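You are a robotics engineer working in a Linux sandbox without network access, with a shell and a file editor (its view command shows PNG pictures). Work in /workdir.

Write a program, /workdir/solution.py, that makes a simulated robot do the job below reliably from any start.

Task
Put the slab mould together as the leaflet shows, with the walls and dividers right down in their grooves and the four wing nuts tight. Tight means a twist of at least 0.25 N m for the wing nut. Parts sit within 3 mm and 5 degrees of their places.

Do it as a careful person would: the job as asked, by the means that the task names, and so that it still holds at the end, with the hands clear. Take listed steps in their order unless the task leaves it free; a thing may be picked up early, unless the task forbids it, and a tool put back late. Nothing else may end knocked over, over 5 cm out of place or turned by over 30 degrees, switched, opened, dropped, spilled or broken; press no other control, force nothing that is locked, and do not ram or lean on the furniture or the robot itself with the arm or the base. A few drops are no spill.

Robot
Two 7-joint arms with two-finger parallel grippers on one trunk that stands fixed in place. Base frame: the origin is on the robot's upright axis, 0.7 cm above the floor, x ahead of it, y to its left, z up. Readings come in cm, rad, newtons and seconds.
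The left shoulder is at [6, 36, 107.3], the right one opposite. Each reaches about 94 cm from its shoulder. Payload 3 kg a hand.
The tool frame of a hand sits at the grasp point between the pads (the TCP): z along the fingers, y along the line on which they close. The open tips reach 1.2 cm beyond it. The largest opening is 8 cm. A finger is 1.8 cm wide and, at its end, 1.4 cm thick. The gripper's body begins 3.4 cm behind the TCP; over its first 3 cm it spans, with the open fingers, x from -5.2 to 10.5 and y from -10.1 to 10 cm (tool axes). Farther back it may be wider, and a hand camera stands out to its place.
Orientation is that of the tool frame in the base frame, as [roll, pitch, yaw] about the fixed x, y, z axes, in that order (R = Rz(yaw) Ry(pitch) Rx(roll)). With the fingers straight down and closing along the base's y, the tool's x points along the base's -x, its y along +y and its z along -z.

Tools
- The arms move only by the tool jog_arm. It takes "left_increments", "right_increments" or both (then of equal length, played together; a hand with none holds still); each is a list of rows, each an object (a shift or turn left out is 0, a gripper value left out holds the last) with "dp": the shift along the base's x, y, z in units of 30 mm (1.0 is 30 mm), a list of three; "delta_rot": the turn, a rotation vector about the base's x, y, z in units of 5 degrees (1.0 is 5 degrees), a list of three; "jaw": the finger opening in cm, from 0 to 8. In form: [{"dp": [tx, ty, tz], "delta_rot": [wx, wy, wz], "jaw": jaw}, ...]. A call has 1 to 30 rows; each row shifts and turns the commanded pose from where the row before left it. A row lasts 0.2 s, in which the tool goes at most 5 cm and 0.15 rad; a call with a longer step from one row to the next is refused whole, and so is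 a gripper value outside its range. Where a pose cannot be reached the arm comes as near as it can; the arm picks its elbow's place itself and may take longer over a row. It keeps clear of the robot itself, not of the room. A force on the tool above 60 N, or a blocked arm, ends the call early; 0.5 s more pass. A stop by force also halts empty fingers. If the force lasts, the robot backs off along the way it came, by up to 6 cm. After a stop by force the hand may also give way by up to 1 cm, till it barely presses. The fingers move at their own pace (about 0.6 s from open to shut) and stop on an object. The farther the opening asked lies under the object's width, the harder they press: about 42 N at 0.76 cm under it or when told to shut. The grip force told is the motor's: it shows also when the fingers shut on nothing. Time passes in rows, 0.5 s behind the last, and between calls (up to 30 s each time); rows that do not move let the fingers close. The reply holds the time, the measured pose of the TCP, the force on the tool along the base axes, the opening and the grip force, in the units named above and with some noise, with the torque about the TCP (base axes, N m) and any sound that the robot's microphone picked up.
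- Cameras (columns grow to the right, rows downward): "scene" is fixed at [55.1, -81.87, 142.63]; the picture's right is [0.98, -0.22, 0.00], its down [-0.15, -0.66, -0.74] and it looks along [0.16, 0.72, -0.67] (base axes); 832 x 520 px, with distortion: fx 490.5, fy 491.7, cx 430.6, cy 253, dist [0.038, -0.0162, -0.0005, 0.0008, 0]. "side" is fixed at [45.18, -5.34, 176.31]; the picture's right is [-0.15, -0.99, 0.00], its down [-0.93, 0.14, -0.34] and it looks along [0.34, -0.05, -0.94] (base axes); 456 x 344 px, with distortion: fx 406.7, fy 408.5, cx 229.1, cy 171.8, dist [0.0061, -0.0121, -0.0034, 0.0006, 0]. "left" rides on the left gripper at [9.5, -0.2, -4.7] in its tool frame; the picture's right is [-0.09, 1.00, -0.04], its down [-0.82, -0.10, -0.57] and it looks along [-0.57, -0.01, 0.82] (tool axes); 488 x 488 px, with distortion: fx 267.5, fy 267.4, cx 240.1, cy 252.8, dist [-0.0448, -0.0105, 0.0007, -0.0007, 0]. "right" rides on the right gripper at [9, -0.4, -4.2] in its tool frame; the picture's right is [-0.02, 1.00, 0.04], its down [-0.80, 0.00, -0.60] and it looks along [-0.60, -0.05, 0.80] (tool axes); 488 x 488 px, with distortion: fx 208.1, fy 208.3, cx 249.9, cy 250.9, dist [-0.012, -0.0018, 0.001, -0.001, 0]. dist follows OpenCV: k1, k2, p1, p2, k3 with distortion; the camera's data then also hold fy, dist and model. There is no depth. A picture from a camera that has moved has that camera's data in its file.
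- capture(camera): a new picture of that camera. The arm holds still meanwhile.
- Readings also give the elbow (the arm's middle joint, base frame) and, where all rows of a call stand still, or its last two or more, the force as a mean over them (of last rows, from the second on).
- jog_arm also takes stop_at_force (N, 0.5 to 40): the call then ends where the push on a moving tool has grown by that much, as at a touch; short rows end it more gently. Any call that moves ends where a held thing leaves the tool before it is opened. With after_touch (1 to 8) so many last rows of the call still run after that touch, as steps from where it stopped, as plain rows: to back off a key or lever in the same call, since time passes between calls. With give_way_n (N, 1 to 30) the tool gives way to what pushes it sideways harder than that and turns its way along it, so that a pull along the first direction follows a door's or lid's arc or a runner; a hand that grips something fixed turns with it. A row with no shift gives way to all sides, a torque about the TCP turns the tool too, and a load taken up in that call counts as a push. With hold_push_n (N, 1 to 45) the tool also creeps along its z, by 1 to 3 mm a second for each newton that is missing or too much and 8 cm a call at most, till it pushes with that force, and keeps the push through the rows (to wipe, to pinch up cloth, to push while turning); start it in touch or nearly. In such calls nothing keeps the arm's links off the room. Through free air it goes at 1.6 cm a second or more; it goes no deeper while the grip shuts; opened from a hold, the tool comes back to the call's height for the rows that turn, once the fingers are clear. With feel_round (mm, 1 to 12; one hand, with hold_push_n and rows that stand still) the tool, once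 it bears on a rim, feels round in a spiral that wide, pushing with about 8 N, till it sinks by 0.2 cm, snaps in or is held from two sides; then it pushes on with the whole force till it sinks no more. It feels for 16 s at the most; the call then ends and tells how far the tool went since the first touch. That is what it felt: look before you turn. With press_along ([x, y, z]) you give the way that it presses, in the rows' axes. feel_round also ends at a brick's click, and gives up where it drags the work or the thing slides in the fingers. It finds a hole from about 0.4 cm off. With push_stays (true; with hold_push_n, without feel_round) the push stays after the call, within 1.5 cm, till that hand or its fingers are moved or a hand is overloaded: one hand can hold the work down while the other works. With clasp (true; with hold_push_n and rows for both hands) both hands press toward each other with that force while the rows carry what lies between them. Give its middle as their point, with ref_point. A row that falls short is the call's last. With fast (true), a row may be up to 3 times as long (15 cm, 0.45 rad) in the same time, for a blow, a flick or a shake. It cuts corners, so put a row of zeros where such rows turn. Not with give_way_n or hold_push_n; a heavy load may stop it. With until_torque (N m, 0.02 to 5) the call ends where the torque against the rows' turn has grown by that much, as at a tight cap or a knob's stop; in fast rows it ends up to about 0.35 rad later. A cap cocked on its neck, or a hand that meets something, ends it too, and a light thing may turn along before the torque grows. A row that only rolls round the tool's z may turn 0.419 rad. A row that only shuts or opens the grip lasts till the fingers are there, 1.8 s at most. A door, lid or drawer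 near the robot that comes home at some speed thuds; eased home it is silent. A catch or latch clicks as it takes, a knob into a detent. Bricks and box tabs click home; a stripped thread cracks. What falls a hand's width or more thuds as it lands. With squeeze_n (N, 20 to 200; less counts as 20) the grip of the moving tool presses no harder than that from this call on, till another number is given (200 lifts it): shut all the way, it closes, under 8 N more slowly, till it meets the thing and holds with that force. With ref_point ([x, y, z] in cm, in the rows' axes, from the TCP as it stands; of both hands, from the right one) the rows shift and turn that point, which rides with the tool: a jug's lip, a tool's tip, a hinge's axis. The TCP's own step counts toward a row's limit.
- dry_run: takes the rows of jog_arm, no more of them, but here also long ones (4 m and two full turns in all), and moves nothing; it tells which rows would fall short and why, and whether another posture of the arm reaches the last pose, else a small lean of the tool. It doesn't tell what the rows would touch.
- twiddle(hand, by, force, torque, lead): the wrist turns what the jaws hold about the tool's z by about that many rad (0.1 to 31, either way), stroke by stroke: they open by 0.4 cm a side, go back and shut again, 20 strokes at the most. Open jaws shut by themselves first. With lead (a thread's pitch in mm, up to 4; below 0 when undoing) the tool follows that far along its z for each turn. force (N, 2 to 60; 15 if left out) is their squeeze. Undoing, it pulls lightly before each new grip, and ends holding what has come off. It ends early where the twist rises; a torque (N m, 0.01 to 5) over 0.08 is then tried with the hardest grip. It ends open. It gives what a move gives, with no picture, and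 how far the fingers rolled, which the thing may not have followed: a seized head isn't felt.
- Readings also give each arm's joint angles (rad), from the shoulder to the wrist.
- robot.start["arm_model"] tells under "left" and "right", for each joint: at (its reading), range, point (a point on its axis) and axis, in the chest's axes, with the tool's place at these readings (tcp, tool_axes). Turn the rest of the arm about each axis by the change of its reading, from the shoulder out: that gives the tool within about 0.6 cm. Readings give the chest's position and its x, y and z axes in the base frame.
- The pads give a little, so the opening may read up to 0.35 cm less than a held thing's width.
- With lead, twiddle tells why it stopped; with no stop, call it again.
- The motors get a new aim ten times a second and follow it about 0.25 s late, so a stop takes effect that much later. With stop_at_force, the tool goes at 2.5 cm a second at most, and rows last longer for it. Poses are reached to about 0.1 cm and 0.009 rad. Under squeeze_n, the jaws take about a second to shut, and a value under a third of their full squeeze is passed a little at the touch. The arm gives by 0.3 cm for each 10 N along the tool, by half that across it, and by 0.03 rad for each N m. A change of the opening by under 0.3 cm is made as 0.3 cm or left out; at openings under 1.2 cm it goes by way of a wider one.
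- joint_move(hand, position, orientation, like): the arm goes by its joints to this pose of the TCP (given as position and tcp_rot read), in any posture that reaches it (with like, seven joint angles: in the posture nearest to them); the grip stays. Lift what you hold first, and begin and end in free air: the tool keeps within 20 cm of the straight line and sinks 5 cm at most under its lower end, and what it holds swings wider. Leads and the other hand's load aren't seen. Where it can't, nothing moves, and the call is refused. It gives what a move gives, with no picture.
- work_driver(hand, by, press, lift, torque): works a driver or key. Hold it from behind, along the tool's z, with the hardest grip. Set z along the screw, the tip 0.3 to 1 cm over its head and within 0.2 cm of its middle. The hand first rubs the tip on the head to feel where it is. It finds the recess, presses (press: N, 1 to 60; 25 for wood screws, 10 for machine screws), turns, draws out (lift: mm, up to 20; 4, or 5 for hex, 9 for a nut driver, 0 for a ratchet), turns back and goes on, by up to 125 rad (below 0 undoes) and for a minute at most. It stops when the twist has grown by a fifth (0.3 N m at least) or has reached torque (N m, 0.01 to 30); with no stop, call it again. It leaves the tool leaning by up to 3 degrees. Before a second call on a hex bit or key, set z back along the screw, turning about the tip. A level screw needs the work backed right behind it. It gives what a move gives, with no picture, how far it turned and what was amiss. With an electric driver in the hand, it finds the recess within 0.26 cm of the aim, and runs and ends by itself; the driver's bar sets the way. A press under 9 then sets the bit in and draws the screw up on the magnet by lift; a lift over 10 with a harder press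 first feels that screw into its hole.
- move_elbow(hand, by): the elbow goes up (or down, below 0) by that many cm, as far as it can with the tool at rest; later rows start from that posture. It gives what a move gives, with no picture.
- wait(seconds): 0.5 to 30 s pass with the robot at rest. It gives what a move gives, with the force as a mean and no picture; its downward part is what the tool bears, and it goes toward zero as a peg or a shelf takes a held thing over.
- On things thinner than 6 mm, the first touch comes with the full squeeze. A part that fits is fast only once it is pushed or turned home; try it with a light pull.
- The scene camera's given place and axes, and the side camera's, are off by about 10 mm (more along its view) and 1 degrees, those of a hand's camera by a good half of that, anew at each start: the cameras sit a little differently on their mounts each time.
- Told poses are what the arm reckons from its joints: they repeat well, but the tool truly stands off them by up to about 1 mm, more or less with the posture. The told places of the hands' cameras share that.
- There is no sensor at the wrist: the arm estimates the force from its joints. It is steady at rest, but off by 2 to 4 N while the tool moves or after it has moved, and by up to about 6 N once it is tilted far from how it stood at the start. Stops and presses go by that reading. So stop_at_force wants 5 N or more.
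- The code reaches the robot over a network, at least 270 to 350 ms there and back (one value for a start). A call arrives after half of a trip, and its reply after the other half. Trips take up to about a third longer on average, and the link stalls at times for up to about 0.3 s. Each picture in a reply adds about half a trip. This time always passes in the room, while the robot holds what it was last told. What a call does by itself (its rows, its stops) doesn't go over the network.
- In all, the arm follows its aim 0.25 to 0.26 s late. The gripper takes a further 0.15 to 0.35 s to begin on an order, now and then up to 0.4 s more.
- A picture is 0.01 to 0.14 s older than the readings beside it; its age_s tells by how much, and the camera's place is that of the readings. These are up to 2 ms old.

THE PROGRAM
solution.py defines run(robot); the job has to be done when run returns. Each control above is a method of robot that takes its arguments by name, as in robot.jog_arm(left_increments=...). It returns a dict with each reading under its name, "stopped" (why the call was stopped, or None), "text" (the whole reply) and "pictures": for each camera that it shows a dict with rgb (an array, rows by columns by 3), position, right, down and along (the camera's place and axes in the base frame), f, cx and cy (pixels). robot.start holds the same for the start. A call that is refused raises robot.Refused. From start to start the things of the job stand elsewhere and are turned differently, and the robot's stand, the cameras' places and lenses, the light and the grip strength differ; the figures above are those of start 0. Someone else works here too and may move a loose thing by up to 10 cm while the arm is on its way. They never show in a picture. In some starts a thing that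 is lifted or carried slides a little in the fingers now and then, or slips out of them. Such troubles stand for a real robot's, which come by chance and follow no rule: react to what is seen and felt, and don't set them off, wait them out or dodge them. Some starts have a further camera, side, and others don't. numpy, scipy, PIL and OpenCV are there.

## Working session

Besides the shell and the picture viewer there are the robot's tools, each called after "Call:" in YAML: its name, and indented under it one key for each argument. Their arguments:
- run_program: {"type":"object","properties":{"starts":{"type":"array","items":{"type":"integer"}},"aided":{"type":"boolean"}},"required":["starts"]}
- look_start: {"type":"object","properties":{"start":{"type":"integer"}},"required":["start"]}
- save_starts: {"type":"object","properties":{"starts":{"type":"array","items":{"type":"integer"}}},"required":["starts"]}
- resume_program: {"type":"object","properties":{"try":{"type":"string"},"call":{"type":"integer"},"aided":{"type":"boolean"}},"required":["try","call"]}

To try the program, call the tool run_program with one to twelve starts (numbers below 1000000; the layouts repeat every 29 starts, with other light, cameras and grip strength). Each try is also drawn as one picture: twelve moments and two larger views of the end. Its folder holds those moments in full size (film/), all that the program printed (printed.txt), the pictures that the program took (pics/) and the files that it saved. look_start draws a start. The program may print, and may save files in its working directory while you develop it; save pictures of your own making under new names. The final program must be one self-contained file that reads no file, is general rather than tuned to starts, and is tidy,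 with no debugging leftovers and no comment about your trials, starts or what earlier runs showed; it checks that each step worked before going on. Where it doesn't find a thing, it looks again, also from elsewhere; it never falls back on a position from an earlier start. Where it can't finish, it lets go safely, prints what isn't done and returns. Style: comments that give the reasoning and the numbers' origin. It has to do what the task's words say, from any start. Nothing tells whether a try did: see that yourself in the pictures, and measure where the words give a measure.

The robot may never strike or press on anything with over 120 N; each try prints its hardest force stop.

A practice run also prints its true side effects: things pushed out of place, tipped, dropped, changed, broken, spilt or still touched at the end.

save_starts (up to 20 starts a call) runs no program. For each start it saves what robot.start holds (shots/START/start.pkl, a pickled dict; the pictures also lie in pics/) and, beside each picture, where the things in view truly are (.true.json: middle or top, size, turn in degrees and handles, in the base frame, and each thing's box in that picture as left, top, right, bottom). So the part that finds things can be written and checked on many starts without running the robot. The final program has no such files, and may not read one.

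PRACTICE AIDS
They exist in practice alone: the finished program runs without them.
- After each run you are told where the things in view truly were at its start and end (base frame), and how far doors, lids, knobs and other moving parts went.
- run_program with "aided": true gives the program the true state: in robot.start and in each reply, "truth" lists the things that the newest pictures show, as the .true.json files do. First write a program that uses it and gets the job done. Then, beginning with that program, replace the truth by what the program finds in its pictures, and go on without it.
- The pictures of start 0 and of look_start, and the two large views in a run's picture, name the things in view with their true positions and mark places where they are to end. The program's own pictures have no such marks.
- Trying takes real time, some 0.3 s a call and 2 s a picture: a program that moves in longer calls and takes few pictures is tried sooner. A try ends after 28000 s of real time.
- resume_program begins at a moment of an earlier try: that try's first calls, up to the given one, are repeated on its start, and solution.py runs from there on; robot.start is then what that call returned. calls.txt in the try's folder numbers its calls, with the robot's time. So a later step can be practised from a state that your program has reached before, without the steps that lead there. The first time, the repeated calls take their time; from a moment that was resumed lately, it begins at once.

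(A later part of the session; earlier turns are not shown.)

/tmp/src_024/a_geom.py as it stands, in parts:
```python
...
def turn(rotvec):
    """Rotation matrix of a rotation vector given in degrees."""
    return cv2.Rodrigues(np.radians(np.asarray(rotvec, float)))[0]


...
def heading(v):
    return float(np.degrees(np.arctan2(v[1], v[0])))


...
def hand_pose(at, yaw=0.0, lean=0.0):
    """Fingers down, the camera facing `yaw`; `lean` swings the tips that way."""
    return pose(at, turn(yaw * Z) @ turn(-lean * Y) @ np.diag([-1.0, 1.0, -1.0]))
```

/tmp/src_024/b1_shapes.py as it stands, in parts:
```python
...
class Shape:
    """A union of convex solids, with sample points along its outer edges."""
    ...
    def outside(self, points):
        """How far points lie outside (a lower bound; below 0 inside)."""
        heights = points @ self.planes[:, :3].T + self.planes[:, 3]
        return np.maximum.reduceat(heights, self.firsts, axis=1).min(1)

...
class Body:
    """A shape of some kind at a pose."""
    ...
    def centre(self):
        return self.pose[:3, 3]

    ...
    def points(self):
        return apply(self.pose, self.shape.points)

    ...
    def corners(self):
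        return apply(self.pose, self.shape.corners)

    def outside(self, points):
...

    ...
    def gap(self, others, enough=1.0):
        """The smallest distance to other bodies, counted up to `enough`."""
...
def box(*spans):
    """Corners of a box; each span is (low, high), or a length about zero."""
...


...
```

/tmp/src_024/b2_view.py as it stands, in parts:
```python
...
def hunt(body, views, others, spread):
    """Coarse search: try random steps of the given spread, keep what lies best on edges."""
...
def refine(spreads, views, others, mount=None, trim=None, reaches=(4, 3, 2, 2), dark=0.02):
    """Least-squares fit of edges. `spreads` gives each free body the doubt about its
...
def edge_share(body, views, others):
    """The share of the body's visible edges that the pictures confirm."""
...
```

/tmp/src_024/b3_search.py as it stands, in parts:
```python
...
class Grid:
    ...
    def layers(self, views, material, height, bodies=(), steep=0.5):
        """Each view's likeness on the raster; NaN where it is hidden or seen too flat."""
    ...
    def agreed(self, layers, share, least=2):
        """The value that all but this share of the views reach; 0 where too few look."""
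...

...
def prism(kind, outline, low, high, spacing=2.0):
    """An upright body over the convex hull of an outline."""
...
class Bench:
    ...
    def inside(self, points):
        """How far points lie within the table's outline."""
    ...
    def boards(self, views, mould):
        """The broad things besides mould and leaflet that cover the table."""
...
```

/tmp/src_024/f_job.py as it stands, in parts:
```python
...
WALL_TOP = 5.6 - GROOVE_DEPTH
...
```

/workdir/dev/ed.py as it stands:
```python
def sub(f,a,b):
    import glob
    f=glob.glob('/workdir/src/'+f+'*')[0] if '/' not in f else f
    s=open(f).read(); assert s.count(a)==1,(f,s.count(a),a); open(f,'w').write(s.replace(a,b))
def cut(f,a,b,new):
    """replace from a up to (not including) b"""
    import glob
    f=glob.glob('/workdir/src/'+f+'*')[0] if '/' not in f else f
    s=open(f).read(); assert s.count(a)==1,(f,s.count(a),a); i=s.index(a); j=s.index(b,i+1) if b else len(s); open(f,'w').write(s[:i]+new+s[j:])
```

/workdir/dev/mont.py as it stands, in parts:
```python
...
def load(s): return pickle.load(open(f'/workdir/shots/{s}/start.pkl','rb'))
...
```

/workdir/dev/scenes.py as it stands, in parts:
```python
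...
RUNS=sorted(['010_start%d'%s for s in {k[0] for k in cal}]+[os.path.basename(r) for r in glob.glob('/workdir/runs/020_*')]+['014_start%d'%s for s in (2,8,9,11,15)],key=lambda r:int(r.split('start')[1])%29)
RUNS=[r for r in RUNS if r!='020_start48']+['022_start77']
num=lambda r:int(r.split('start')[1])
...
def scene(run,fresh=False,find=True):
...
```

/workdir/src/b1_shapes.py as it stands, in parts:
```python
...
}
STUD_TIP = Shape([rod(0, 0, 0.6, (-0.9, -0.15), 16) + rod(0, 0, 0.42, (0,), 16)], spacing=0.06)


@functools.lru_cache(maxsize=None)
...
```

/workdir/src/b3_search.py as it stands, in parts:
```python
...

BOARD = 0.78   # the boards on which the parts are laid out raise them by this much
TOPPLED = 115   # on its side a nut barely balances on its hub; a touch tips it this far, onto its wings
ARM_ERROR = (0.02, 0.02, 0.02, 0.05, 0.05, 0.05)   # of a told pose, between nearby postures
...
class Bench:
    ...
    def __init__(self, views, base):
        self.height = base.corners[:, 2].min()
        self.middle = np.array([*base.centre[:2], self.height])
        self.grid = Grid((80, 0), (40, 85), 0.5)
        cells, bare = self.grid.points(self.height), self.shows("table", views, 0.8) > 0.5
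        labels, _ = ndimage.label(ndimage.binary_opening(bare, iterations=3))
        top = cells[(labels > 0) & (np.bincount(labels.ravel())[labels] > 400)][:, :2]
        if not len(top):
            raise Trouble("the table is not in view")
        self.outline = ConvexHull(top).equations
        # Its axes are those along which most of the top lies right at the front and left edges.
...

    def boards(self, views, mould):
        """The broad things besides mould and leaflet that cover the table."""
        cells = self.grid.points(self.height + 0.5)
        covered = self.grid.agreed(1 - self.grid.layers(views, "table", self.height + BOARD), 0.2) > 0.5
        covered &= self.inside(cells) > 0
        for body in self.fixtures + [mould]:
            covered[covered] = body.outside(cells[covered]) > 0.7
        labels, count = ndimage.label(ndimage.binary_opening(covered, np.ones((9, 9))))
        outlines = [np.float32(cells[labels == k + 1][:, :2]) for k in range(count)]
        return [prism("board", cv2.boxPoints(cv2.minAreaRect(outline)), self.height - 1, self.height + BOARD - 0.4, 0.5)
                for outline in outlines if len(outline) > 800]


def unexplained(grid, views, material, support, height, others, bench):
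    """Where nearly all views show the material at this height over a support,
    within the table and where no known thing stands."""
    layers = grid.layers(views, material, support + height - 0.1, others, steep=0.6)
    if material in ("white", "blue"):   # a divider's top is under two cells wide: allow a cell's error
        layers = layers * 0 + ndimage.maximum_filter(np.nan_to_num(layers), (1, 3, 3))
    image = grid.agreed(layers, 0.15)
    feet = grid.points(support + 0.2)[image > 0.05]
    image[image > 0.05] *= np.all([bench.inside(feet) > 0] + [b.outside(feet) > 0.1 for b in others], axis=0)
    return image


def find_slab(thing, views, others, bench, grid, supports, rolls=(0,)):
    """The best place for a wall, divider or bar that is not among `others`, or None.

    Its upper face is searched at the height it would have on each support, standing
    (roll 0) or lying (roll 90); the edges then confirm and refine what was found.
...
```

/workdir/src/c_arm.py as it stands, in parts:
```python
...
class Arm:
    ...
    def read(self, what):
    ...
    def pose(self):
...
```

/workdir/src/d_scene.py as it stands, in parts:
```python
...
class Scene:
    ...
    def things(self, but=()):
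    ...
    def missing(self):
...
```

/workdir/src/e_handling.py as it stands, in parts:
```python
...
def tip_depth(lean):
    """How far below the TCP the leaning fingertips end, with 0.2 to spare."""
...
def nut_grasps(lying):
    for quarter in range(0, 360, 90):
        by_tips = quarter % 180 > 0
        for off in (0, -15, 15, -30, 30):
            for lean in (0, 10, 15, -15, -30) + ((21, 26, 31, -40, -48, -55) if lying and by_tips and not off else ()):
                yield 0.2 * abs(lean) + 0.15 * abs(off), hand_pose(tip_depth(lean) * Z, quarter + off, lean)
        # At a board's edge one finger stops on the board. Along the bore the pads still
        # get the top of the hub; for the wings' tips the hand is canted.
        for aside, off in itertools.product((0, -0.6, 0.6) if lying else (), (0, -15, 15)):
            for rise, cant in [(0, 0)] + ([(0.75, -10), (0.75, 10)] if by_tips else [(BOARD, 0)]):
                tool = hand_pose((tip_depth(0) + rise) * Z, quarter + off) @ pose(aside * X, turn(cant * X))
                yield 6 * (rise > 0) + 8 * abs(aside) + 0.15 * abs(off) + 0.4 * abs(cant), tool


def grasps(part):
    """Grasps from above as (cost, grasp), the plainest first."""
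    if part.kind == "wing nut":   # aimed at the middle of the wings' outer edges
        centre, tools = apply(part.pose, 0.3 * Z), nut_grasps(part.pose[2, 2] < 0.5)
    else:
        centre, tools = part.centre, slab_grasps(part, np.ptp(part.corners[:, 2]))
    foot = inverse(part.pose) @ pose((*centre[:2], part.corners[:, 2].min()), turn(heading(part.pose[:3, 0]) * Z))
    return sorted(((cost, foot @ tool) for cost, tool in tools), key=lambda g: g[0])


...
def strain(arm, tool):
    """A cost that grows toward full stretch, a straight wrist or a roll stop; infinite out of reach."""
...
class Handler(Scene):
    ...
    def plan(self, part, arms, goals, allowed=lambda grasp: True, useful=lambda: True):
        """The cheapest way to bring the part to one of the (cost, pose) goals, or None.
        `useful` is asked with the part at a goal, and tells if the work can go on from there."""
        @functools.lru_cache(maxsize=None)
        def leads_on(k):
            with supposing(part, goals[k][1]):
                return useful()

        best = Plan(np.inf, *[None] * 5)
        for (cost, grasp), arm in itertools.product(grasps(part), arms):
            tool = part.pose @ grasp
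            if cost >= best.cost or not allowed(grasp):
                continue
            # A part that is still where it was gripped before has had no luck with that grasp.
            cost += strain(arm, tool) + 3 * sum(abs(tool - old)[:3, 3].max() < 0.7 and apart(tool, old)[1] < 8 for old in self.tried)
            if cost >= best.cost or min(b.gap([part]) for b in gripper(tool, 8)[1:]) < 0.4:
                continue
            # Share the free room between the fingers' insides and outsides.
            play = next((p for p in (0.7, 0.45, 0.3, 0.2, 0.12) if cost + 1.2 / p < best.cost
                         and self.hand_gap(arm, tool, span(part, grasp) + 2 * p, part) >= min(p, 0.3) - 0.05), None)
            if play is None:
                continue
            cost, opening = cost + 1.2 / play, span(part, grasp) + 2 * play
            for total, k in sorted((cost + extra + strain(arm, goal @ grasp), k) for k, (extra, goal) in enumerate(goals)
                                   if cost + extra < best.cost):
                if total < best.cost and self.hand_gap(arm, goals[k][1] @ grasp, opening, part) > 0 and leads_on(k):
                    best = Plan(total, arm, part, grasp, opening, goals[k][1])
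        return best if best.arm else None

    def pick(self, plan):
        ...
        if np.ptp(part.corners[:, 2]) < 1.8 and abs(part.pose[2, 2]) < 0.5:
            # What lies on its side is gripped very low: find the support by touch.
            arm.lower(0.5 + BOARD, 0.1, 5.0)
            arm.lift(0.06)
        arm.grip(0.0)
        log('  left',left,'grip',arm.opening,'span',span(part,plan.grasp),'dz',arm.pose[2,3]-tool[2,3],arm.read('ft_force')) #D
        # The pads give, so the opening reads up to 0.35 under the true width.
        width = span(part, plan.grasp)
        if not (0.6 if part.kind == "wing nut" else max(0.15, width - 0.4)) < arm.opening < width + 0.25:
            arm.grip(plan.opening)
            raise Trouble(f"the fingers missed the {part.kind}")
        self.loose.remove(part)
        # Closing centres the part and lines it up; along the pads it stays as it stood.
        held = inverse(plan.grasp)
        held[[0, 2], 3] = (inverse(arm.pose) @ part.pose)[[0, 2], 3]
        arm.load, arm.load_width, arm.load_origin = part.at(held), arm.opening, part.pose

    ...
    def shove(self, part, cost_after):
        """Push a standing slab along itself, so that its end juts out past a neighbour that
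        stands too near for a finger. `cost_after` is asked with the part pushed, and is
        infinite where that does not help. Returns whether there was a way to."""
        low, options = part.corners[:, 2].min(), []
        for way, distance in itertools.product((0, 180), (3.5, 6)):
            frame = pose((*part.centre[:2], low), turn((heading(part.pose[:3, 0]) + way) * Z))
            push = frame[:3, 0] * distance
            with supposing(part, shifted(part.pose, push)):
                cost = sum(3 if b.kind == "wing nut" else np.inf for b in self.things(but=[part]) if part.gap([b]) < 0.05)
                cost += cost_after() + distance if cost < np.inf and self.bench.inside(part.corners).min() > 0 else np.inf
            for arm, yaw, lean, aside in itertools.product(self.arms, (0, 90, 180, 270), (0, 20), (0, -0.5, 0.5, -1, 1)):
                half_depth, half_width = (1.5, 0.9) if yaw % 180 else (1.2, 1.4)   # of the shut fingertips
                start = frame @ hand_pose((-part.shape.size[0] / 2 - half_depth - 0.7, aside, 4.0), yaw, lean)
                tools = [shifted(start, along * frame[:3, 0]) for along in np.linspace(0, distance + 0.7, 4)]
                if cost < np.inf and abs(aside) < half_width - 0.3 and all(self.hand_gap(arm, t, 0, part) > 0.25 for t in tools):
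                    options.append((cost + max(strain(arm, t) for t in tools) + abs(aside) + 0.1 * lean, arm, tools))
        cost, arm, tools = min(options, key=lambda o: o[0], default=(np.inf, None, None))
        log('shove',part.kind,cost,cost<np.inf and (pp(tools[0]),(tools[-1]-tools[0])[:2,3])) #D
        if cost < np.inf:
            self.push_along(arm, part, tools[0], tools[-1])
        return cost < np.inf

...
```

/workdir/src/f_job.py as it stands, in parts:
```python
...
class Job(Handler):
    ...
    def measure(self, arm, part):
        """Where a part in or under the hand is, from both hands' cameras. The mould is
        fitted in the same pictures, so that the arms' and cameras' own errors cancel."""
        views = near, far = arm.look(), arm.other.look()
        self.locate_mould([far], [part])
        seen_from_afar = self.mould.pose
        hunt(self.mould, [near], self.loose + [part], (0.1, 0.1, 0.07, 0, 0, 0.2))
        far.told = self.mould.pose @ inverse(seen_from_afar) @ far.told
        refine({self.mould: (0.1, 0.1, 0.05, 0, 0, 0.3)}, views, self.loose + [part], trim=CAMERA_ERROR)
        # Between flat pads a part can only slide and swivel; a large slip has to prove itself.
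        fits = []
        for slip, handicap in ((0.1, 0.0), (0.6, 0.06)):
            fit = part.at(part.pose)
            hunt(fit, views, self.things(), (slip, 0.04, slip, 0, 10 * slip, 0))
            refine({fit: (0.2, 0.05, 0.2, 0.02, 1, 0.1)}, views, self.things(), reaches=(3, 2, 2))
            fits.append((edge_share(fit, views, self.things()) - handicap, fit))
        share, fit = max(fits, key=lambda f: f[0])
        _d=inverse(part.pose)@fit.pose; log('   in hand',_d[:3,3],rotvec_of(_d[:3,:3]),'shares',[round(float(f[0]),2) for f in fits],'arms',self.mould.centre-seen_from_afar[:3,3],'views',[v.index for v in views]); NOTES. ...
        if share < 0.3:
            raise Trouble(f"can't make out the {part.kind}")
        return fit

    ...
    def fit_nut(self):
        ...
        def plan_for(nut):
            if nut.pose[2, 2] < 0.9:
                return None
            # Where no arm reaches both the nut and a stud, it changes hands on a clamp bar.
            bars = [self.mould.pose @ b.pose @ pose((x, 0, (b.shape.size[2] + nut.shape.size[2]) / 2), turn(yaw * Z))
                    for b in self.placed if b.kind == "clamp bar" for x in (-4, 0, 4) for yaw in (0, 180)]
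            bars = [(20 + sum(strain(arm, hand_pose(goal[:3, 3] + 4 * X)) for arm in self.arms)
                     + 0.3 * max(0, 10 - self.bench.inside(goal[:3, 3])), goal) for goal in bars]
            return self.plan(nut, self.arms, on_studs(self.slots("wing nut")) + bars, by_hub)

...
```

View /workdir/dev/v.png

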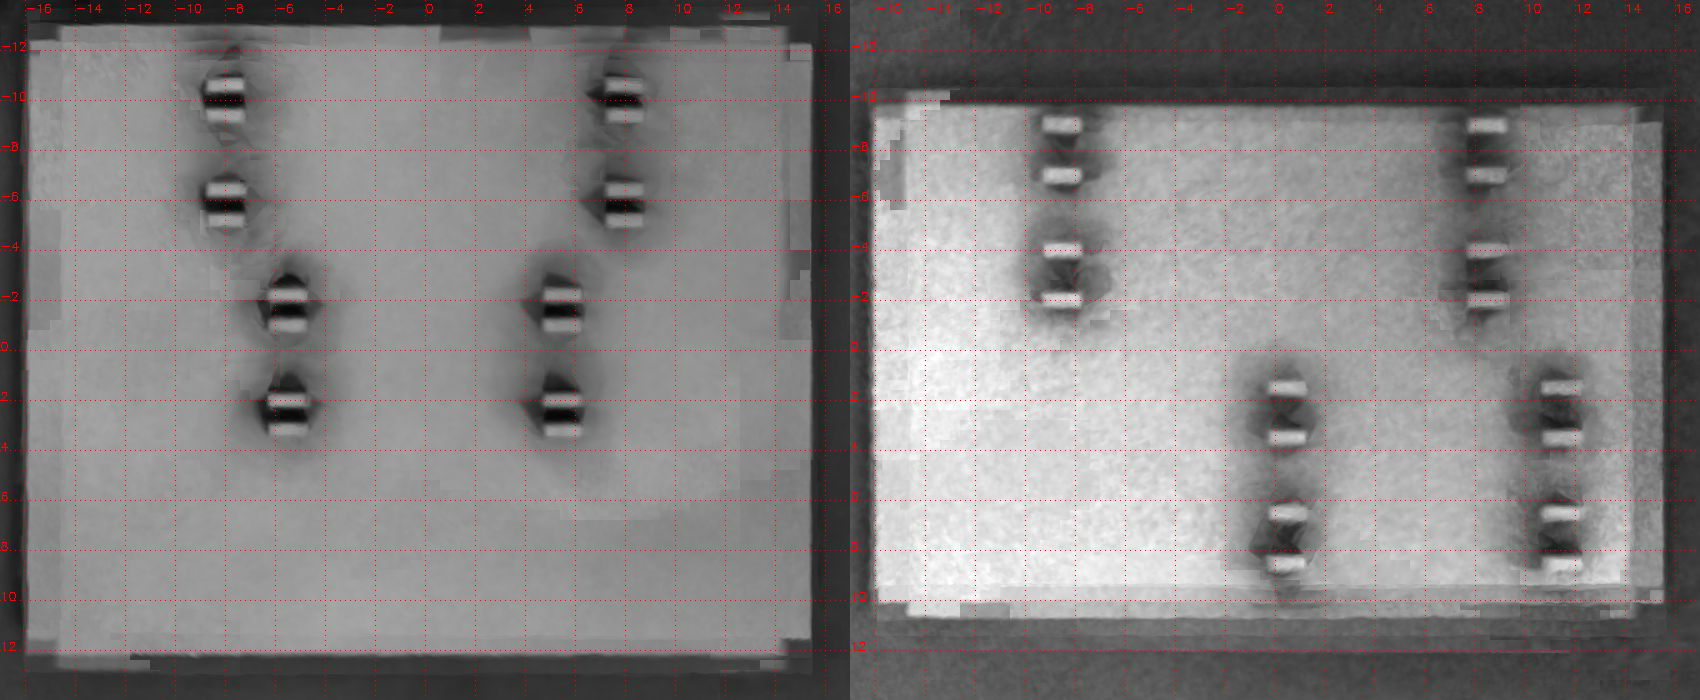

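```bash
cd /workdir && python3 dev/nutpicks.py '02[0-4]*' all | grep -v "fingers met" | cut -c1-160
```

```text
1 1047.2 [62.3 19. 77. ] y-113 t30 off [-0.34 0.76 0.3 ] o4.64 c9.33 up -0.41 0.91 0. | grip 3.20 span 3.24 dz -0.01  
1 1281.4 [62.5 15.1 76.8] y-87 t0 off [0. 0. 0.41] o4.78 c1.71 up 0. 0. 1. | grip 3.28 span 3.38 dz 0.03  
1 1467.5 [68.9 13.7 76.8] y-99 t0 off [0. 0. 0.41] o4.76 c4.01 up 0. 0. 1. | grip 3.20 span 3.36 dz -0.01  
29 181.5 [63.1 9.5 75.2] y-25 t0 off [0.55 1.03 0.3 ] o3.06 c12.00 up 0.47 0.88 0. | grip 0.82 span 2.66 dz 0.12  
33 183.6 [66.3 22.6 76.1] y-104 t0 off [-0.21 0.67 0.3 ] o4.00 c1.71 up -0.29 0.96 0. | grip 1.69 span 2.60 dz 0.01  
33 236.9 [72.4 26.6 76.8] y32 t10 off [0.27 0.56 0.3 ] o3.00 c8.85 up 0.44 0.9 0. | grip 1.84 span 2.60 dz 0.24  
33 344.1 [65.2 33.6 76.6] y1 t0 off [-0.59 0.9 0.3 ] o3.28 c15.75 up -0.55 0.83 0. | grip 1.23 span 2.88 dz 0.25  
33 403.2 [60.6 25.7 75.9] y-2 t0 off [0.21 0.46 0.3 ] o3.67 c6.05 up 0.42 0.91 0. | grip 3.31 span 3.27 dz 0.23  
33 464.2 [59.7 14.1 76.2] y-96 t15 off [0.29 0.6 0.3 ] o3.49 c13.00 up 0.44 0.9 0. | grip 3.27 span 3.25 dz 0.09  
36 200.2 [61. 20.4 76.5] y59 t10 off [-0.18 0.77 0.3 ] o5.10 c4.42 up -0.23 0.97 0. | grip 3.54 span 3.70 dz -0.26  
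36 262.1 [62. 14. 75.9] y-138 t0 off [-0.54 0.94 0.3 ] o3.00 c16.00 up -0.5 0.87 0. | grip 0.86 span 2.76 dz 0.22  
40 181.8 [63.2 26. 77.1] y70 t0 off [0.18 0.69 0.3 ] o4.78 c2.21 up 0.25 0.97 -0. | grip 3.22 span 3.38 dz -0.06  
40 241.3 [61.7 21.9 76.8] y13 t0 off [-0.6 0.91 0.3 ] o3.25 c14.25 up -0.55 0.83 0. | grip 1.17 span 2.85 dz 0.14  
40 315.3 [60.5 8.2 76.3] y-109 t0 off [-0.61 0.77 0.3 ] o3.98 c7.71 up -0.62 0.78 0. | grip 1.77 span 2.58 dz 0.04  
43 210.5 [59.5 32.4 76.2] y92 t0 off [0.29 1.44 0.3 ] o4.31 c10.78 up 0.2 0.98 0. | grip 1.66 span 2.91 dz -0.15 ree way for the le 
75 184.0 [63.6 16. 75.7] y-87 t0 off [-0. 0.68 0.3 ] o4.84 c2.21 up 184.0 -1.00 | grip 3.36 span 3.44 dz -0.20  
75 239.8 [56.6 17.7 75.9] y-90 t15 off [-0. 0.87 0.3 ] o4.84 c8.51 up 239.8 -1.00 | grip 3.28 span 3.44 dz -0.19  
75 317.7 [76.5 48.2 76.1] y54 t0 off [0.6 0.75 0.3 ] o4.29 c10.11 up 317.7 -1.00 |  ree way for the le 
75 352.6 [76.5 48.2 76.1] y54 t0 off [0.6 0.75 0.3 ] o4.29 c10.11 up 352.6 -1.00 |  ree way for the le 
75 387.8 [76.5 48.2 76.1] y54 t0 off [0.6 0.75 0.3 ] o4.29 c10.11 up 387.8 -1.00 |  ree way for the le 
100 1311.4 [71.9 23. 76.3] y166 t10 off [0.42 1.4 0.9 ] o5.32 c18.91 up 0.28 0.96 0. | grip 3.25 span 3.92 dz -0.26  
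100 1775.6 [59.5 28.3 76.3] y47 t10 off [0.01 1.44 0.9 ] o5.31 c18.36 up 0.01 1. 0. | grip 0.93 span 3.91 dz -0.19 left hand did not  
100 1907.8 [61.4 31.1 75.6] y0 t0 off [0. 0. 0.41] o4.78 c4.01 up 0. 0. 1. | grip 3.23 span 3.38 dz 0.02  
107 1539.8 [66. 30.2 76.6] y-10 t0 off [0.14 0.67 0.3 ] o4.90 c8.71 up 0.21 0.98 0. | grip 3.30 span 3.50 dz -0.19  
107 1908.0 [61.5 21.7 76. ] y-124 t10 off [0.26 0.7 0.3 ] o4.32 c5.96 up 0.35 0.94 0. | grip 1.87 span 2.92 dz -0.18  
107 1958.5 [64.2 27.7 76.8] y-12 t48 off [ 0.01 1.04 -0.19] o4.90 c18.41 up 0.01 0.91 -0.42 | grip 3.39 span 3.50 dz -0.11  
114 1145.0 [78. 18.3 77.3] y-175 t10 off [-0.32 1.42 0.9 ] o5.35 c20.30 up -0.22 0.98 0. | grip 3.28 span 3.95 dz -0.32  
114 1348.8 [69.7 11.9 76.6] y-101 t10 off [-0.17 0.83 0.3 ] o4.28 c6.01 up -0.2 0.98 0. | grip 1.59 span 2.88 dz -0.19  
114 1556.2 [78.1 12.3 76.6] y-71 t0 off [0.16 0.69 0.3 ] o4.35 c6.21 up 0.22 0.98 0. | grip 1.10 span 2.95 dz -0.28  
114 1608.5 [78.8 23.1 76.7] y-119 t26 off [ 0.07 1.02 -0.17] o4.87 c20.00 up 0.06 0.9 -0.42 | grip 3.28 span 3.47 dz -0.06  
114 1808.9 [69.6 20.5 76.7] y12 t15 off [-0.22 0.88 0.3 ] o4.82 c5.71 up -0.24 0.97 0. | grip 3.25 span 3.42 dz -0.21  
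87 1248.2 [63.1 9.6 75.6] y-112 t10 off [0.38 1.39 0.3 ] o4.45 c23.10 up 0.26 0.96 0. | grip 0.97 span 4.05 dz -0.04  
87 1344.0 [75.6 17.5 75.4] y-133 t0 off [0. 0. 0.37] o4.93 c1.71 up 0. 0. 1. | grip 3.43 span 3.53 dz 0.01  
87 1553.3 [78. 19.1 75.7] y-67 t15 off [0.28 0.51 0.3 ] o4.69 c4.71 up 0.48 0.88 0. | grip 2.14 span 3.29 dz -0.08 wing nut slipped o 
91 1230.0 [65.6 22.8 77.2] y-15 t10 off [-0.01 1.44 0.9 ] o5.34 c18.51 up -0.01 1. 0. | grip 0.85 span 3.94 dz -0.24 wing nut slipped o 
91 1285.2 [71. 27.3 77.3] y46 t15 off [0.15 0.88 0.3 ] o4.84 c5.12 up 0.17 0.99 0. | grip 3.24 span 3.44 dz -0.20  
91 1475.8 [65.3 34.3 77.1] y-107 t10 off [-0.43 1.39 0.9 ] o5.35 c18.71 up -0.29 0.96 0. | grip 0.00 span 3.95 dz -0.34 fingers missed the 
91 1529.7 [68.4 35.7 77.3] y38 t31 off [-0.05 1.05 -0.19] o4.86 c15.93 up -0.05 0.91 -0.42 | grip 3.29 span 3.46 dz -0.11  
94 180.1 [61.9 14.2 76.3] y-143 t0 off [-0.46 1.27 0.3 ] o4.16 c7.91 up -0.34 0.94 0. | grip 0.85 span 2.76 dz -0.07  
94 1206.9 [60.8 21. 76.2] y-127 t0 off [-0.04 0.74 -0.04] o5.14 c1.71 up -0.05 0.91 -0.42 | grip 3.59 span 3.74 dz 0.03  
94 1253.5 [67.2 43.4 75.8] y-29 t48 off [-0.21 0.87 0.3 ] o5.10 c11.85 up -0.23 0.97 0. | grip 3.54 span 3.70 dz -0.17  
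94 1434.2 [67.2 18.2 76.3] y-109 t0 off [0. 0. 0.32] o5.11 c1.71 up 0. 0. 1. | grip 3.66 span 3.71 dz 0.00  
94 1636.4 [63.3 26.2 76.4] y60 t26 off [-0.07 0.96 -0.15] o5.15 c15.02 up -0.06 0.9 -0.42 | grip 3.56 span 3.75 dz 0.00  
96 1170.3 [61.9 24.1 77.2] y-113 t10 off [0.03 1.44 0.9 ] o5.33 c18.82 up 0.02 1. 0. | grip 0.99 span 3.93 dz -0.22  
96 1642.0 [71.5 21. 77.2] y-92 t0 off [-0.49 1.33 0.3 ] o4.00 c7.81 up -0.34 0.94 0. | grip 1.03 span 2.60 dz -0.16  
96 1693.8 [63. 32.5 77.2] y89 t10 off [0.28 1.42 0.9 ] o5.33 c19.03 up 0.19 0.98 0. | grip 3.31 span 3.93 dz -0.32  
96 1917.5 [72.1 29.2 77.4] y-42 t26 off [ 0.02 1.07 -0.2 ] o4.83 c18.74 up 0.02 0.91 -0.42 | grip 3.31 span 3.43 dz -0.15  
98 1416.7 [61.8 22.5 77.2] y-101 t10 off [-0.38 1.42 0.9 ] o5.32 c18.54 up -0.26 0.97 0. | grip 3.25 span 3.92 dz -0.31  
98 1679.3 [63. 26.1 77.3] y-108 t15 off [-0.2 0.89 0.3 ] o4.79 c4.81 up -0.22 0.98 0. | grip 3.22 span 3.39 dz -0.21 left hand did not  
99 1338.1 [59.5 20. 76.6] y43 t10 off [-0.36 1.43 0.3 ] o3.95 c27.05 up -0.24 0.97 0. | grip 3.01 span 3.71 dz -1.01  
99 1555.9 [59.8 23. 76.2] y-97 t10 off [ 0.18 1.38 -0.35] o5.30 c11.71 up 0.12 0.9 -0.42 | grip 3.15 span 3.90 dz -0.45  
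99 1611.7 [62.7 27.7 76.1] y-161 t15 off [-0.22 0.9 0.3 ] o4.73 c4.99 up -0.23 0.97 0. | grip 3.15 span 3.33 dz -0.12  
```

```bash
cd /workdir && python3 dev/calls.py 024_start100 1775 1812 left; python3 - <<'EOF'
import pickle,glob
for r in sorted(glob.glob('/workdir/runs/024*')):
    for c in pickle.load(open(r+'/shots.pkl','rb'))[1]['calls']:
        if c[5] and not c[4] and 'held thing' not in c[5]: print(r[-3:],c[0],c[1],c[5][:260])
EOF
```

```text
737 1775.6 l 16 [60.27 28.51 87.09] y-100 t6 q [ 0.1 0.3 -0. 2.2 0.2 0.6 -1.8] w 7.97 F [-1.5 0.9 0.8] 
739 1783.5 l 24 [59.48 28.34 78.06] y47 t10 q [ 0.5 0.5 -0.3 2.3 0.8 0.3 0.3] w 5.28 F [-0.5 1.8 -1.1] 
741 1785.9 l 5 stop6.0 [59.5 28.36 76.32] y47 t10 q [ 0.5 0.6 -0.2 2.2 0.9 0.3 0.3] w 5.28 F [0. 0.7 1.2] 
742 1788.0 l 13 stop5.0 [59.48 28.34 75.97] y47 t10 q [ 0.5 0.6 -0.2 2.2 0.9 0.3 0.3] w 5.28 F [-1. 0. 1.] row 7 (
743 1789.1 l 1 [59.49 28.32 75.97] y47 t10 q [ 0.5 0.6 -0.2 2.2 0.9 0.3 0.3] w 5.28 F [-0.7 -0.2 0.5] 
744 1790.9 l 1 [59.48 28.34 76.11] y47 t10 q [ 0.5 0.6 -0.2 2.2 0.9 0.3 0.3] w 0.93 F [-1.9 1.3 0.8] 
745 1792.2 l 1 [59.49 28.67 77.62] y47 t10 q [ 0.5 0.5 -0.3 2.3 0.8 0.3 0.3] w 0.28 F [-0.6 1.3 2.4] row 1 (
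746 1797.7 l 16 [63.86 10.02 98.24] y0 t6 q [ 0.7 0.4 -0.4 1.7 0.2 1.1 0.3] w 7.95 F [0.2 1.4 0.5] 
748 1801.3 l 10 [64.04 22.01 98.34] y0 t6 q [ 0.7 0.3 -0.5 1.9 0.2 1.1 0.1] w 7.95 F [1. 1.8 0.6] 
750 1804.8 l 10 [64.28 34.03 98.3 ] y-0 t6 q [ 0.5 0.3 -0.5 1.9 0.2 1.1 -0.1] w 7.95 F [-0.1 1.4 0. ] 
752 1808.1 l 9 [64.34 46.06 98.35] y-0 t6 q [ 0.4 0.3 -0.6 1.9 0.2 1.1 -0.3] w 7.95 F [-0.9 -0.4 0.8] 
100 745 1792.2 stopped in row 1 (left hand): the force on the tool passed its limit at 141 N (the readings are from after the stop); the commanded pose is now the measured one
t99 317 813.3 stopped in row 7 (left hand): the arm was blocked (forearm on something outside); the commanded pose is now the measured one
```

```bash
cd /workdir && cat > /tmp/e.py <<'EOF'
exec(open('dev/ed.py').read())
sub('b1','''

@functools.lru_cache(maxsize=None)
def finger_shape''','''
# The boards on which the parts are laid out, both 32 long: the width, the thickness of
# what stands in the rack, and the places of the rack's pairs of blocks.
BOARDS = ((21, 1.2, [*itertools.product((-8, -3), (-8.5, 8.5)), *itertools.product((2.5, 7.5), (0.5, 11.5))]),
          (26, 0.4, [*itertools.product((-10, -5.8), (-8, 8)), *itertools.product((-1.6, 2.6), (-5.5, 5.5))]))
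BOARD, RACK = 0.78, 2.2   # their heights


def board_solids(width, thickness, places, slack=0.0):
    """A board with its rack; with slack, what rests on it or in the rack is clear of it."""
    spans = [(s * (thickness / 2 + 0.1 + slack / 2), s * (thickness / 2 + 0.7)) for s in (-1, 1)]
    return [box(width, 32, (-slack, BOARD - slack))] + [
        box(np.add(x, span), (y - 0.8, y + 0.8), (BOARD - slack, RACK - slack / 2)) for x, y in places for span in spans]


@functools.lru_cache(maxsize=None)
def finger_shape''')
sub('b1','spacing=0.06)\n\n# The boards','spacing=0.06)\n# The boards') if False else None
sub('b3','BOARD = 0.78   # the boards on which the parts are laid out raise them by this much\n','')
cut('b3','    def boards(self, views, mould):','def unexplained','''    def boards(self, views, mould):
        """The boards: the broad things besides mould and leaflet that cover the table."""
        cells = self.grid.points(self.height + 0.5)
        covered = self.grid.agreed(1 - self.grid.layers(views, "table", self.height + BOARD), 0.2) > 0.5
        covered &= self.inside(cells) > 0
        for body in self.fixtures + [mould]:
            covered[covered] = body.outside(cells[covered]) > 0.7
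        labels, count = ndimage.label(ndimage.binary_opening(covered, np.ones((9, 9))))
        outlines = [np.float32(cells[labels == k + 1][:, :2]) for k in range(count)]
        return [self.fit_board(outline, views, mould) for outline in outlines if len(outline) > 800]

    def fit_board(self, outline, views, mould):
        """The board that best suits a covered patch, or else a plain block over the patch."""
        middle, size, yaw = cv2.minAreaRect(outline)
        fits = []
        for sizes, half in itertools.product(BOARDS, (0, 180)):
            place = pose((*middle, self.height), turn((yaw + 90 * (size[0] > size[1]) + half) * Z))
            board = Body("board", Shape(board_solids(*sizes), self.scale), place)
            hunt(board, views, [mould], (1, 1, 0, 0, 0, 3))
            refine({board: (0.3, 0.3, 0.05, 0, 0, 1)}, views, [mould])
            fits.append((edge_share(board, views, [mould]), sizes, board.pose))
        share, sizes, place = max(fits, key=lambda f: f[0])
        log('board',np.round(size,1),[round(float(f[0]),2) for f in fits],place[:3,3],heading(place[:3,0])) #D
        if share < 0.35:
            return prism("board", outline, self.height - 1, self.height + BOARD - 0.4, 0.5)
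        return Body("board", Shape(board_solids(*sizes, slack=0.4), self.scale), place)


''')
sub('b3','        self.height = base.corners[:, 2].min()\n','        self.height, self.scale = base.corners[:, 2].min(), base.shape.scale\n')
cut('e_',"        # At a board's edge one finger stops on the board.",'def grasps','''        # At a board's edge one finger stops on the board, but along the bore the pads still get the hub's top.
        if lying and not by_tips:
            for rise, aside, off in itertools.product((0, BOARD), (0, -0.6, 0.6), (0, -15, 15)):
                yield (6 * (rise > 0) + 8 * abs(aside) + 0.15 * abs(off),
                       hand_pose((tip_depth(0) + rise) * Z, quarter + off) @ pose(aside * X))


''')
cut('e_','            # A part that is still where it was gripped before','            if cost >= best.cost or min(','''            # A part that is still where it was gripped before has had no luck with that grasp.
            cost += strain(arm, tool) + 4 * sum(np.all(abs(tool - old)[:3, 3] < (0.8, 0.8, 0.5))
                                                and abs(tool[:3, 1] @ old[:3, 1]) > 0.95 for old in self.tried)
''')
sub('e_','''        if not (0.6 if part.kind == "wing nut" else max(0.15, width - 0.4)) < arm.opening < width + 0.25:''','''        least = width - 0.4 if part.kind != "wing nut" else 0.6 if abs(plan.grasp[0, 1]) < 0.7 else part.shape.size[0] - 0.6
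        if not max(0.15, least) < arm.opening < width + 0.25:''')
sub('f_','''                    for b in self.placed if b.kind == "clamp bar" for x in (-4, 0, 4) for yaw in (0, 180)]
''','''                    for b in self.placed if b.kind == "clamp bar" and nut.centre[2] < self.mould.centre[2] + WALL_TOP
                    for x in (-4, 0, 4) for yaw in (0, 180)]
''')
EOF
python3 /tmp/e.py; cat > dev/t2.py <<'EOF'
exec(open('/workdir/dev/scenes.py').read())
np.set_printoptions(precision=2)
for run in RUNS[int(sys.argv[1])::2]:
    O=[]
    def log(*a):
        if a[0]=='board': O.append(a[2])
    t=time.time(); J,V,vs=scene(run,fresh=True); s=num(run); E=[]
    for b in J.boards:
        try: tb=[t for t in things(s) if 'board' in t['name'] and np.linalg.norm(t['centre'][:2]-b.centre[:2])<8]
        except Exception: tb=[]
        E.append((round(heading(b.pose[:3,0])),round(b.shape.size[0]/b.shape.scale),[(b.centre[:2]-t['centre'][:2],round(heading(b.pose[:3,0])-t['yaw'],1)) for t in tb]))
    print(s,O,E,'missing',J.missing(),'mingap %.2f'%min(b.gap(J.boards) for b in J.loose),'%.0fs'%(time.time()-t),flush=True)
EOF
export OMP_NUM_THREADS=1; (python3 dev/t2.py 0 > /tmp/a.txt & python3 dev/t2.py 1 > /tmp/b.txt; wait); cat /tmp/a.txt /tmp/b.txt | sed 's/array//g; s/  */ /g'
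```

```text
0 [[0.33, 0.34, 0.46, 0.57], [0.38, 0.5, 0.31, 0.33]] [(-96, 26, [(([-0.07, -0.03]), 0.4)]), (-92, 21, [])] missing [] mingap 0.08 23s
2 [[0.26, 0.25, 0.36, 0.53], [0.3, 0.42, 0.17, 0.19]] [(-98, 26, []), (-88, 21, [(([-0.02, 0.04]), 0.4)])] missing [] mingap -0.01 21s
4 [[0.31, 0.3, 0.43, 0.5], [0.44, 0.55, 0.39, 0.38]] [(-90, 26, []), (-100, 21, [(([0.05, 0.04]), 0.3)])] missing [] mingap -0.00 20s
6 [[0.37, 0.48, 0.33, 0.23], [0.29, 0.27, 0.42, 0.48]] [(-78, 21, [(([ 0.07, -0.09]), 0.3)]), (-72, 26, [])] missing [] mingap -0.00 22s
8 [[0.31, 0.38, 0.27, 0.27], [0.32, 0.32, 0.39, 0.47]] [(-84, 21, [(([ 0.04, -0.18]), -0.6)]), (-93, 26, [])] missing [] mingap 0.03 22s
10 [[0.37, 0.5, 0.19, 0.35], [0.29, 0.3, 0.37, 0.44]] [(-89, 21, []), (-78, 26, [(([-0.04, -0.1 ]), 0.2)])] missing [] mingap 0.00 21s
12 [[0.3, 0.27, 0.43, 0.51], [0.31, 0.4, 0.27, 0.21]] [(-93, 26, []), (-87, 21, [(([-0.01, -0.11]), 0.4)])] missing [] mingap 0.02 21s
14 [[0.37, 0.49, 0.33, 0.35], [0.36, 0.38, 0.47, 0.57]] [(-85, 21, [(([-0.14, -0.04]), -0.4)]), (-93, 26, [])] missing [] mingap 0.05 22s
16 [[0.32, 0.34, 0.44, 0.58], [0.34, 0.44, 0.3, 0.31]] [(-110, 26, []), (-82, 21, [(([-0.04, 0.07]), 0.3)])] missing [] mingap 0.17 20s
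47 [[0.34, 0.46, 0.2, 0.26], [0.29, 0.3, 0.41, 0.54]] [(-92, 21, []), (-85, 26, [])] missing [] mingap 0.16 19s
50 [[0.32, 0.32, 0.35, 0.46], [0.37, 0.47, 0.29, 0.29]] [(-91, 26, []), (-96, 21, [])] missing [] mingap 0.10 19s
52 [[0.33, 0.37, 0.44, 0.57], [0.41, 0.54, 0.32, 0.3]] [(-109, 26, []), (-90, 21, [])] missing [] mingap -0.01 21s
25 [[0.42, 0.55, 0.37, 0.36], [0.43, 0.47, 0.6, 0.66]] [(-83, 21, [(([-0.02, -0.09]), -0.2)]), (-94, 26, [])] missing [] mingap -0.01 22s
56 [[0.29, 0.44, 0.24, 0.27], [0.25, 0.26, 0.33, 0.43]] [(-79, 21, []), (-89, 26, [])] missing [] mingap 0.21 20s
77 [[0.35, 0.5, 0.26, 0.26], [0.29, 0.33, 0.33, 0.52]] [(-83, 21, []), (-87, 26, [])] missing [] mingap -0.04 19s
1 [[0.38, 0.41, 0.49, 0.6], [0.35, 0.45, 0.28, 0.29]] [(-91, 26, []), (-97, 21, [(([0.11, 0.04]), -0.2)])] missing [] mingap 0.05 19s
3 [[0.38, 0.4, 0.49, 0.58], [0.33, 0.42, 0.27, 0.27]] [(-75, 26, []), (-76, 21, [(([-0.12, -0.04]), 0.2)])] missing [] mingap 0.05 22s
34 [[0.34, 0.46, 0.29, 0.28], [0.33, 0.34, 0.43, 0.51]] [(-93, 21, [(([0.08, 0.1 ]), 0.2)]), (-71, 26, [])] missing [] mingap 0.15 20s
7 [[0.36, 0.39, 0.47, 0.57], [0.38, 0.48, 0.32, 0.31]] [(-106, 26, [(([-0.05, -0.11]), -0.2)]), (-97, 21, [])] missing [] mingap 0.02 21s
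9 [[0.35, 0.39, 0.5, 0.63], [0.36, 0.5, 0.29, 0.3]] [(-96, 26, [(([0.05, 0.01]), -0.4)]), (-91, 21, [])] missing [] mingap -0.01 23s
11 [[0.32, 0.41, 0.26, 0.24], [0.28, 0.29, 0.34, 0.5]] [(-82, 21, []), (-102, 26, [(([ 0.08, -0.03]), -0.3)])] missing [] mingap 0.17 20s
13 [[0.39, 0.4, 0.56, 0.65], [0.39, 0.52, 0.36, 0.39]] [(-74, 26, []), (-91, 21, [(([ 0.03, -0.06]), 0.1)])] missing [] mingap -0.00 23s
15 [[0.37, 0.5, 0.22, 0.29], [0.35, 0.37, 0.44, 0.59]] [(-81, 21, [(([0.07, 0.03]), 0.1)]), (-102, 26, [])] missing [] mingap -0.03 23s
46 [[0.3, 0.45, 0.26, 0.28], [0.26, 0.26, 0.34, 0.45]] [(-98, 21, []), (-96, 26, [])] missing [] mingap -0.00 22s
49 [[0.4, 0.56, 0.33, 0.33], [0.33, 0.37, 0.43, 0.54]] [(-88, 21, []), (-85, 26, [])] missing [] mingap 0.04 22s
51 [[0.25, 0.28, 0.36, 0.5], [0.38, 0.53, 0.32, 0.34]] [(-94, 26, []), (-100, 21, [])] missing [] mingap 0.04 19s
53 [[0.39, 0.52, 0.25, 0.25], [0.31, 0.34, 0.4, 0.53]] [(-90, 21, []), (-103, 26, [])] missing [] mingap 0.13 20s
55 [[0.24, 0.34, 0.19, 0.21], [0.24, 0.24, 0.33, 0.42]] [(0, 34, []), (-88, 26, [])] missing [] mingap 0.25 22s
57 [[0.37, 0.5, 0.23, 0.3], [0.34, 0.34, 0.44, 0.53]] [(-96, 21, []), (-89, 26, [])] missing [] mingap 0.10 20s
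```

```bash
cd /workdir && cat > /tmp/e.py <<'EOF'
exec(open('dev/ed.py').read())
sub('b3','        if share < 0.35:\n            return prism','        if share < 0.3:\n            return prism')
sub('e_','''                cost = sum(3 if b.kind == "wing nut" else np.inf for b in self.things(but=[part]) if part.gap([b]) < 0.05)
''','''                cost = sum(3 if b.kind == "wing nut" else np.inf for b in self.things(but=[part])
                           if part.gap([b]) < (-0.1 if b.kind == "board" else 0.05))
''')
EOF
python3 /tmp/e.py; export OMP_NUM_THREADS=1; python3 -c "
exec(open('/workdir/dev/scenes.py').read()); scene('020_start55',fresh=True)"; (TOPPLE=1 python3 dev/plans.py 'range(0,29,2)' > /tmp/a.txt 2>&1 & TOPPLE=1 python3 dev/plans.py 'range(1,29,2)' > /tmp/b.txt 2>&1; wait); cat /tmp/a.txt /tmp/b.txt | sort -n
```

```text
board [32.5 21.4] [0.24, 0.34, 0.19, 0.21] [73.079 35.671 74.347] -82.60
board [32.  26.3] [0.24, 0.24, 0.33, 0.42] [ 76.657 -23.826  74.23 ] -88.40
Still running in the background as job /tmp/bash_jobs.1000/6abeedbe3d5a (pid 8245).
```

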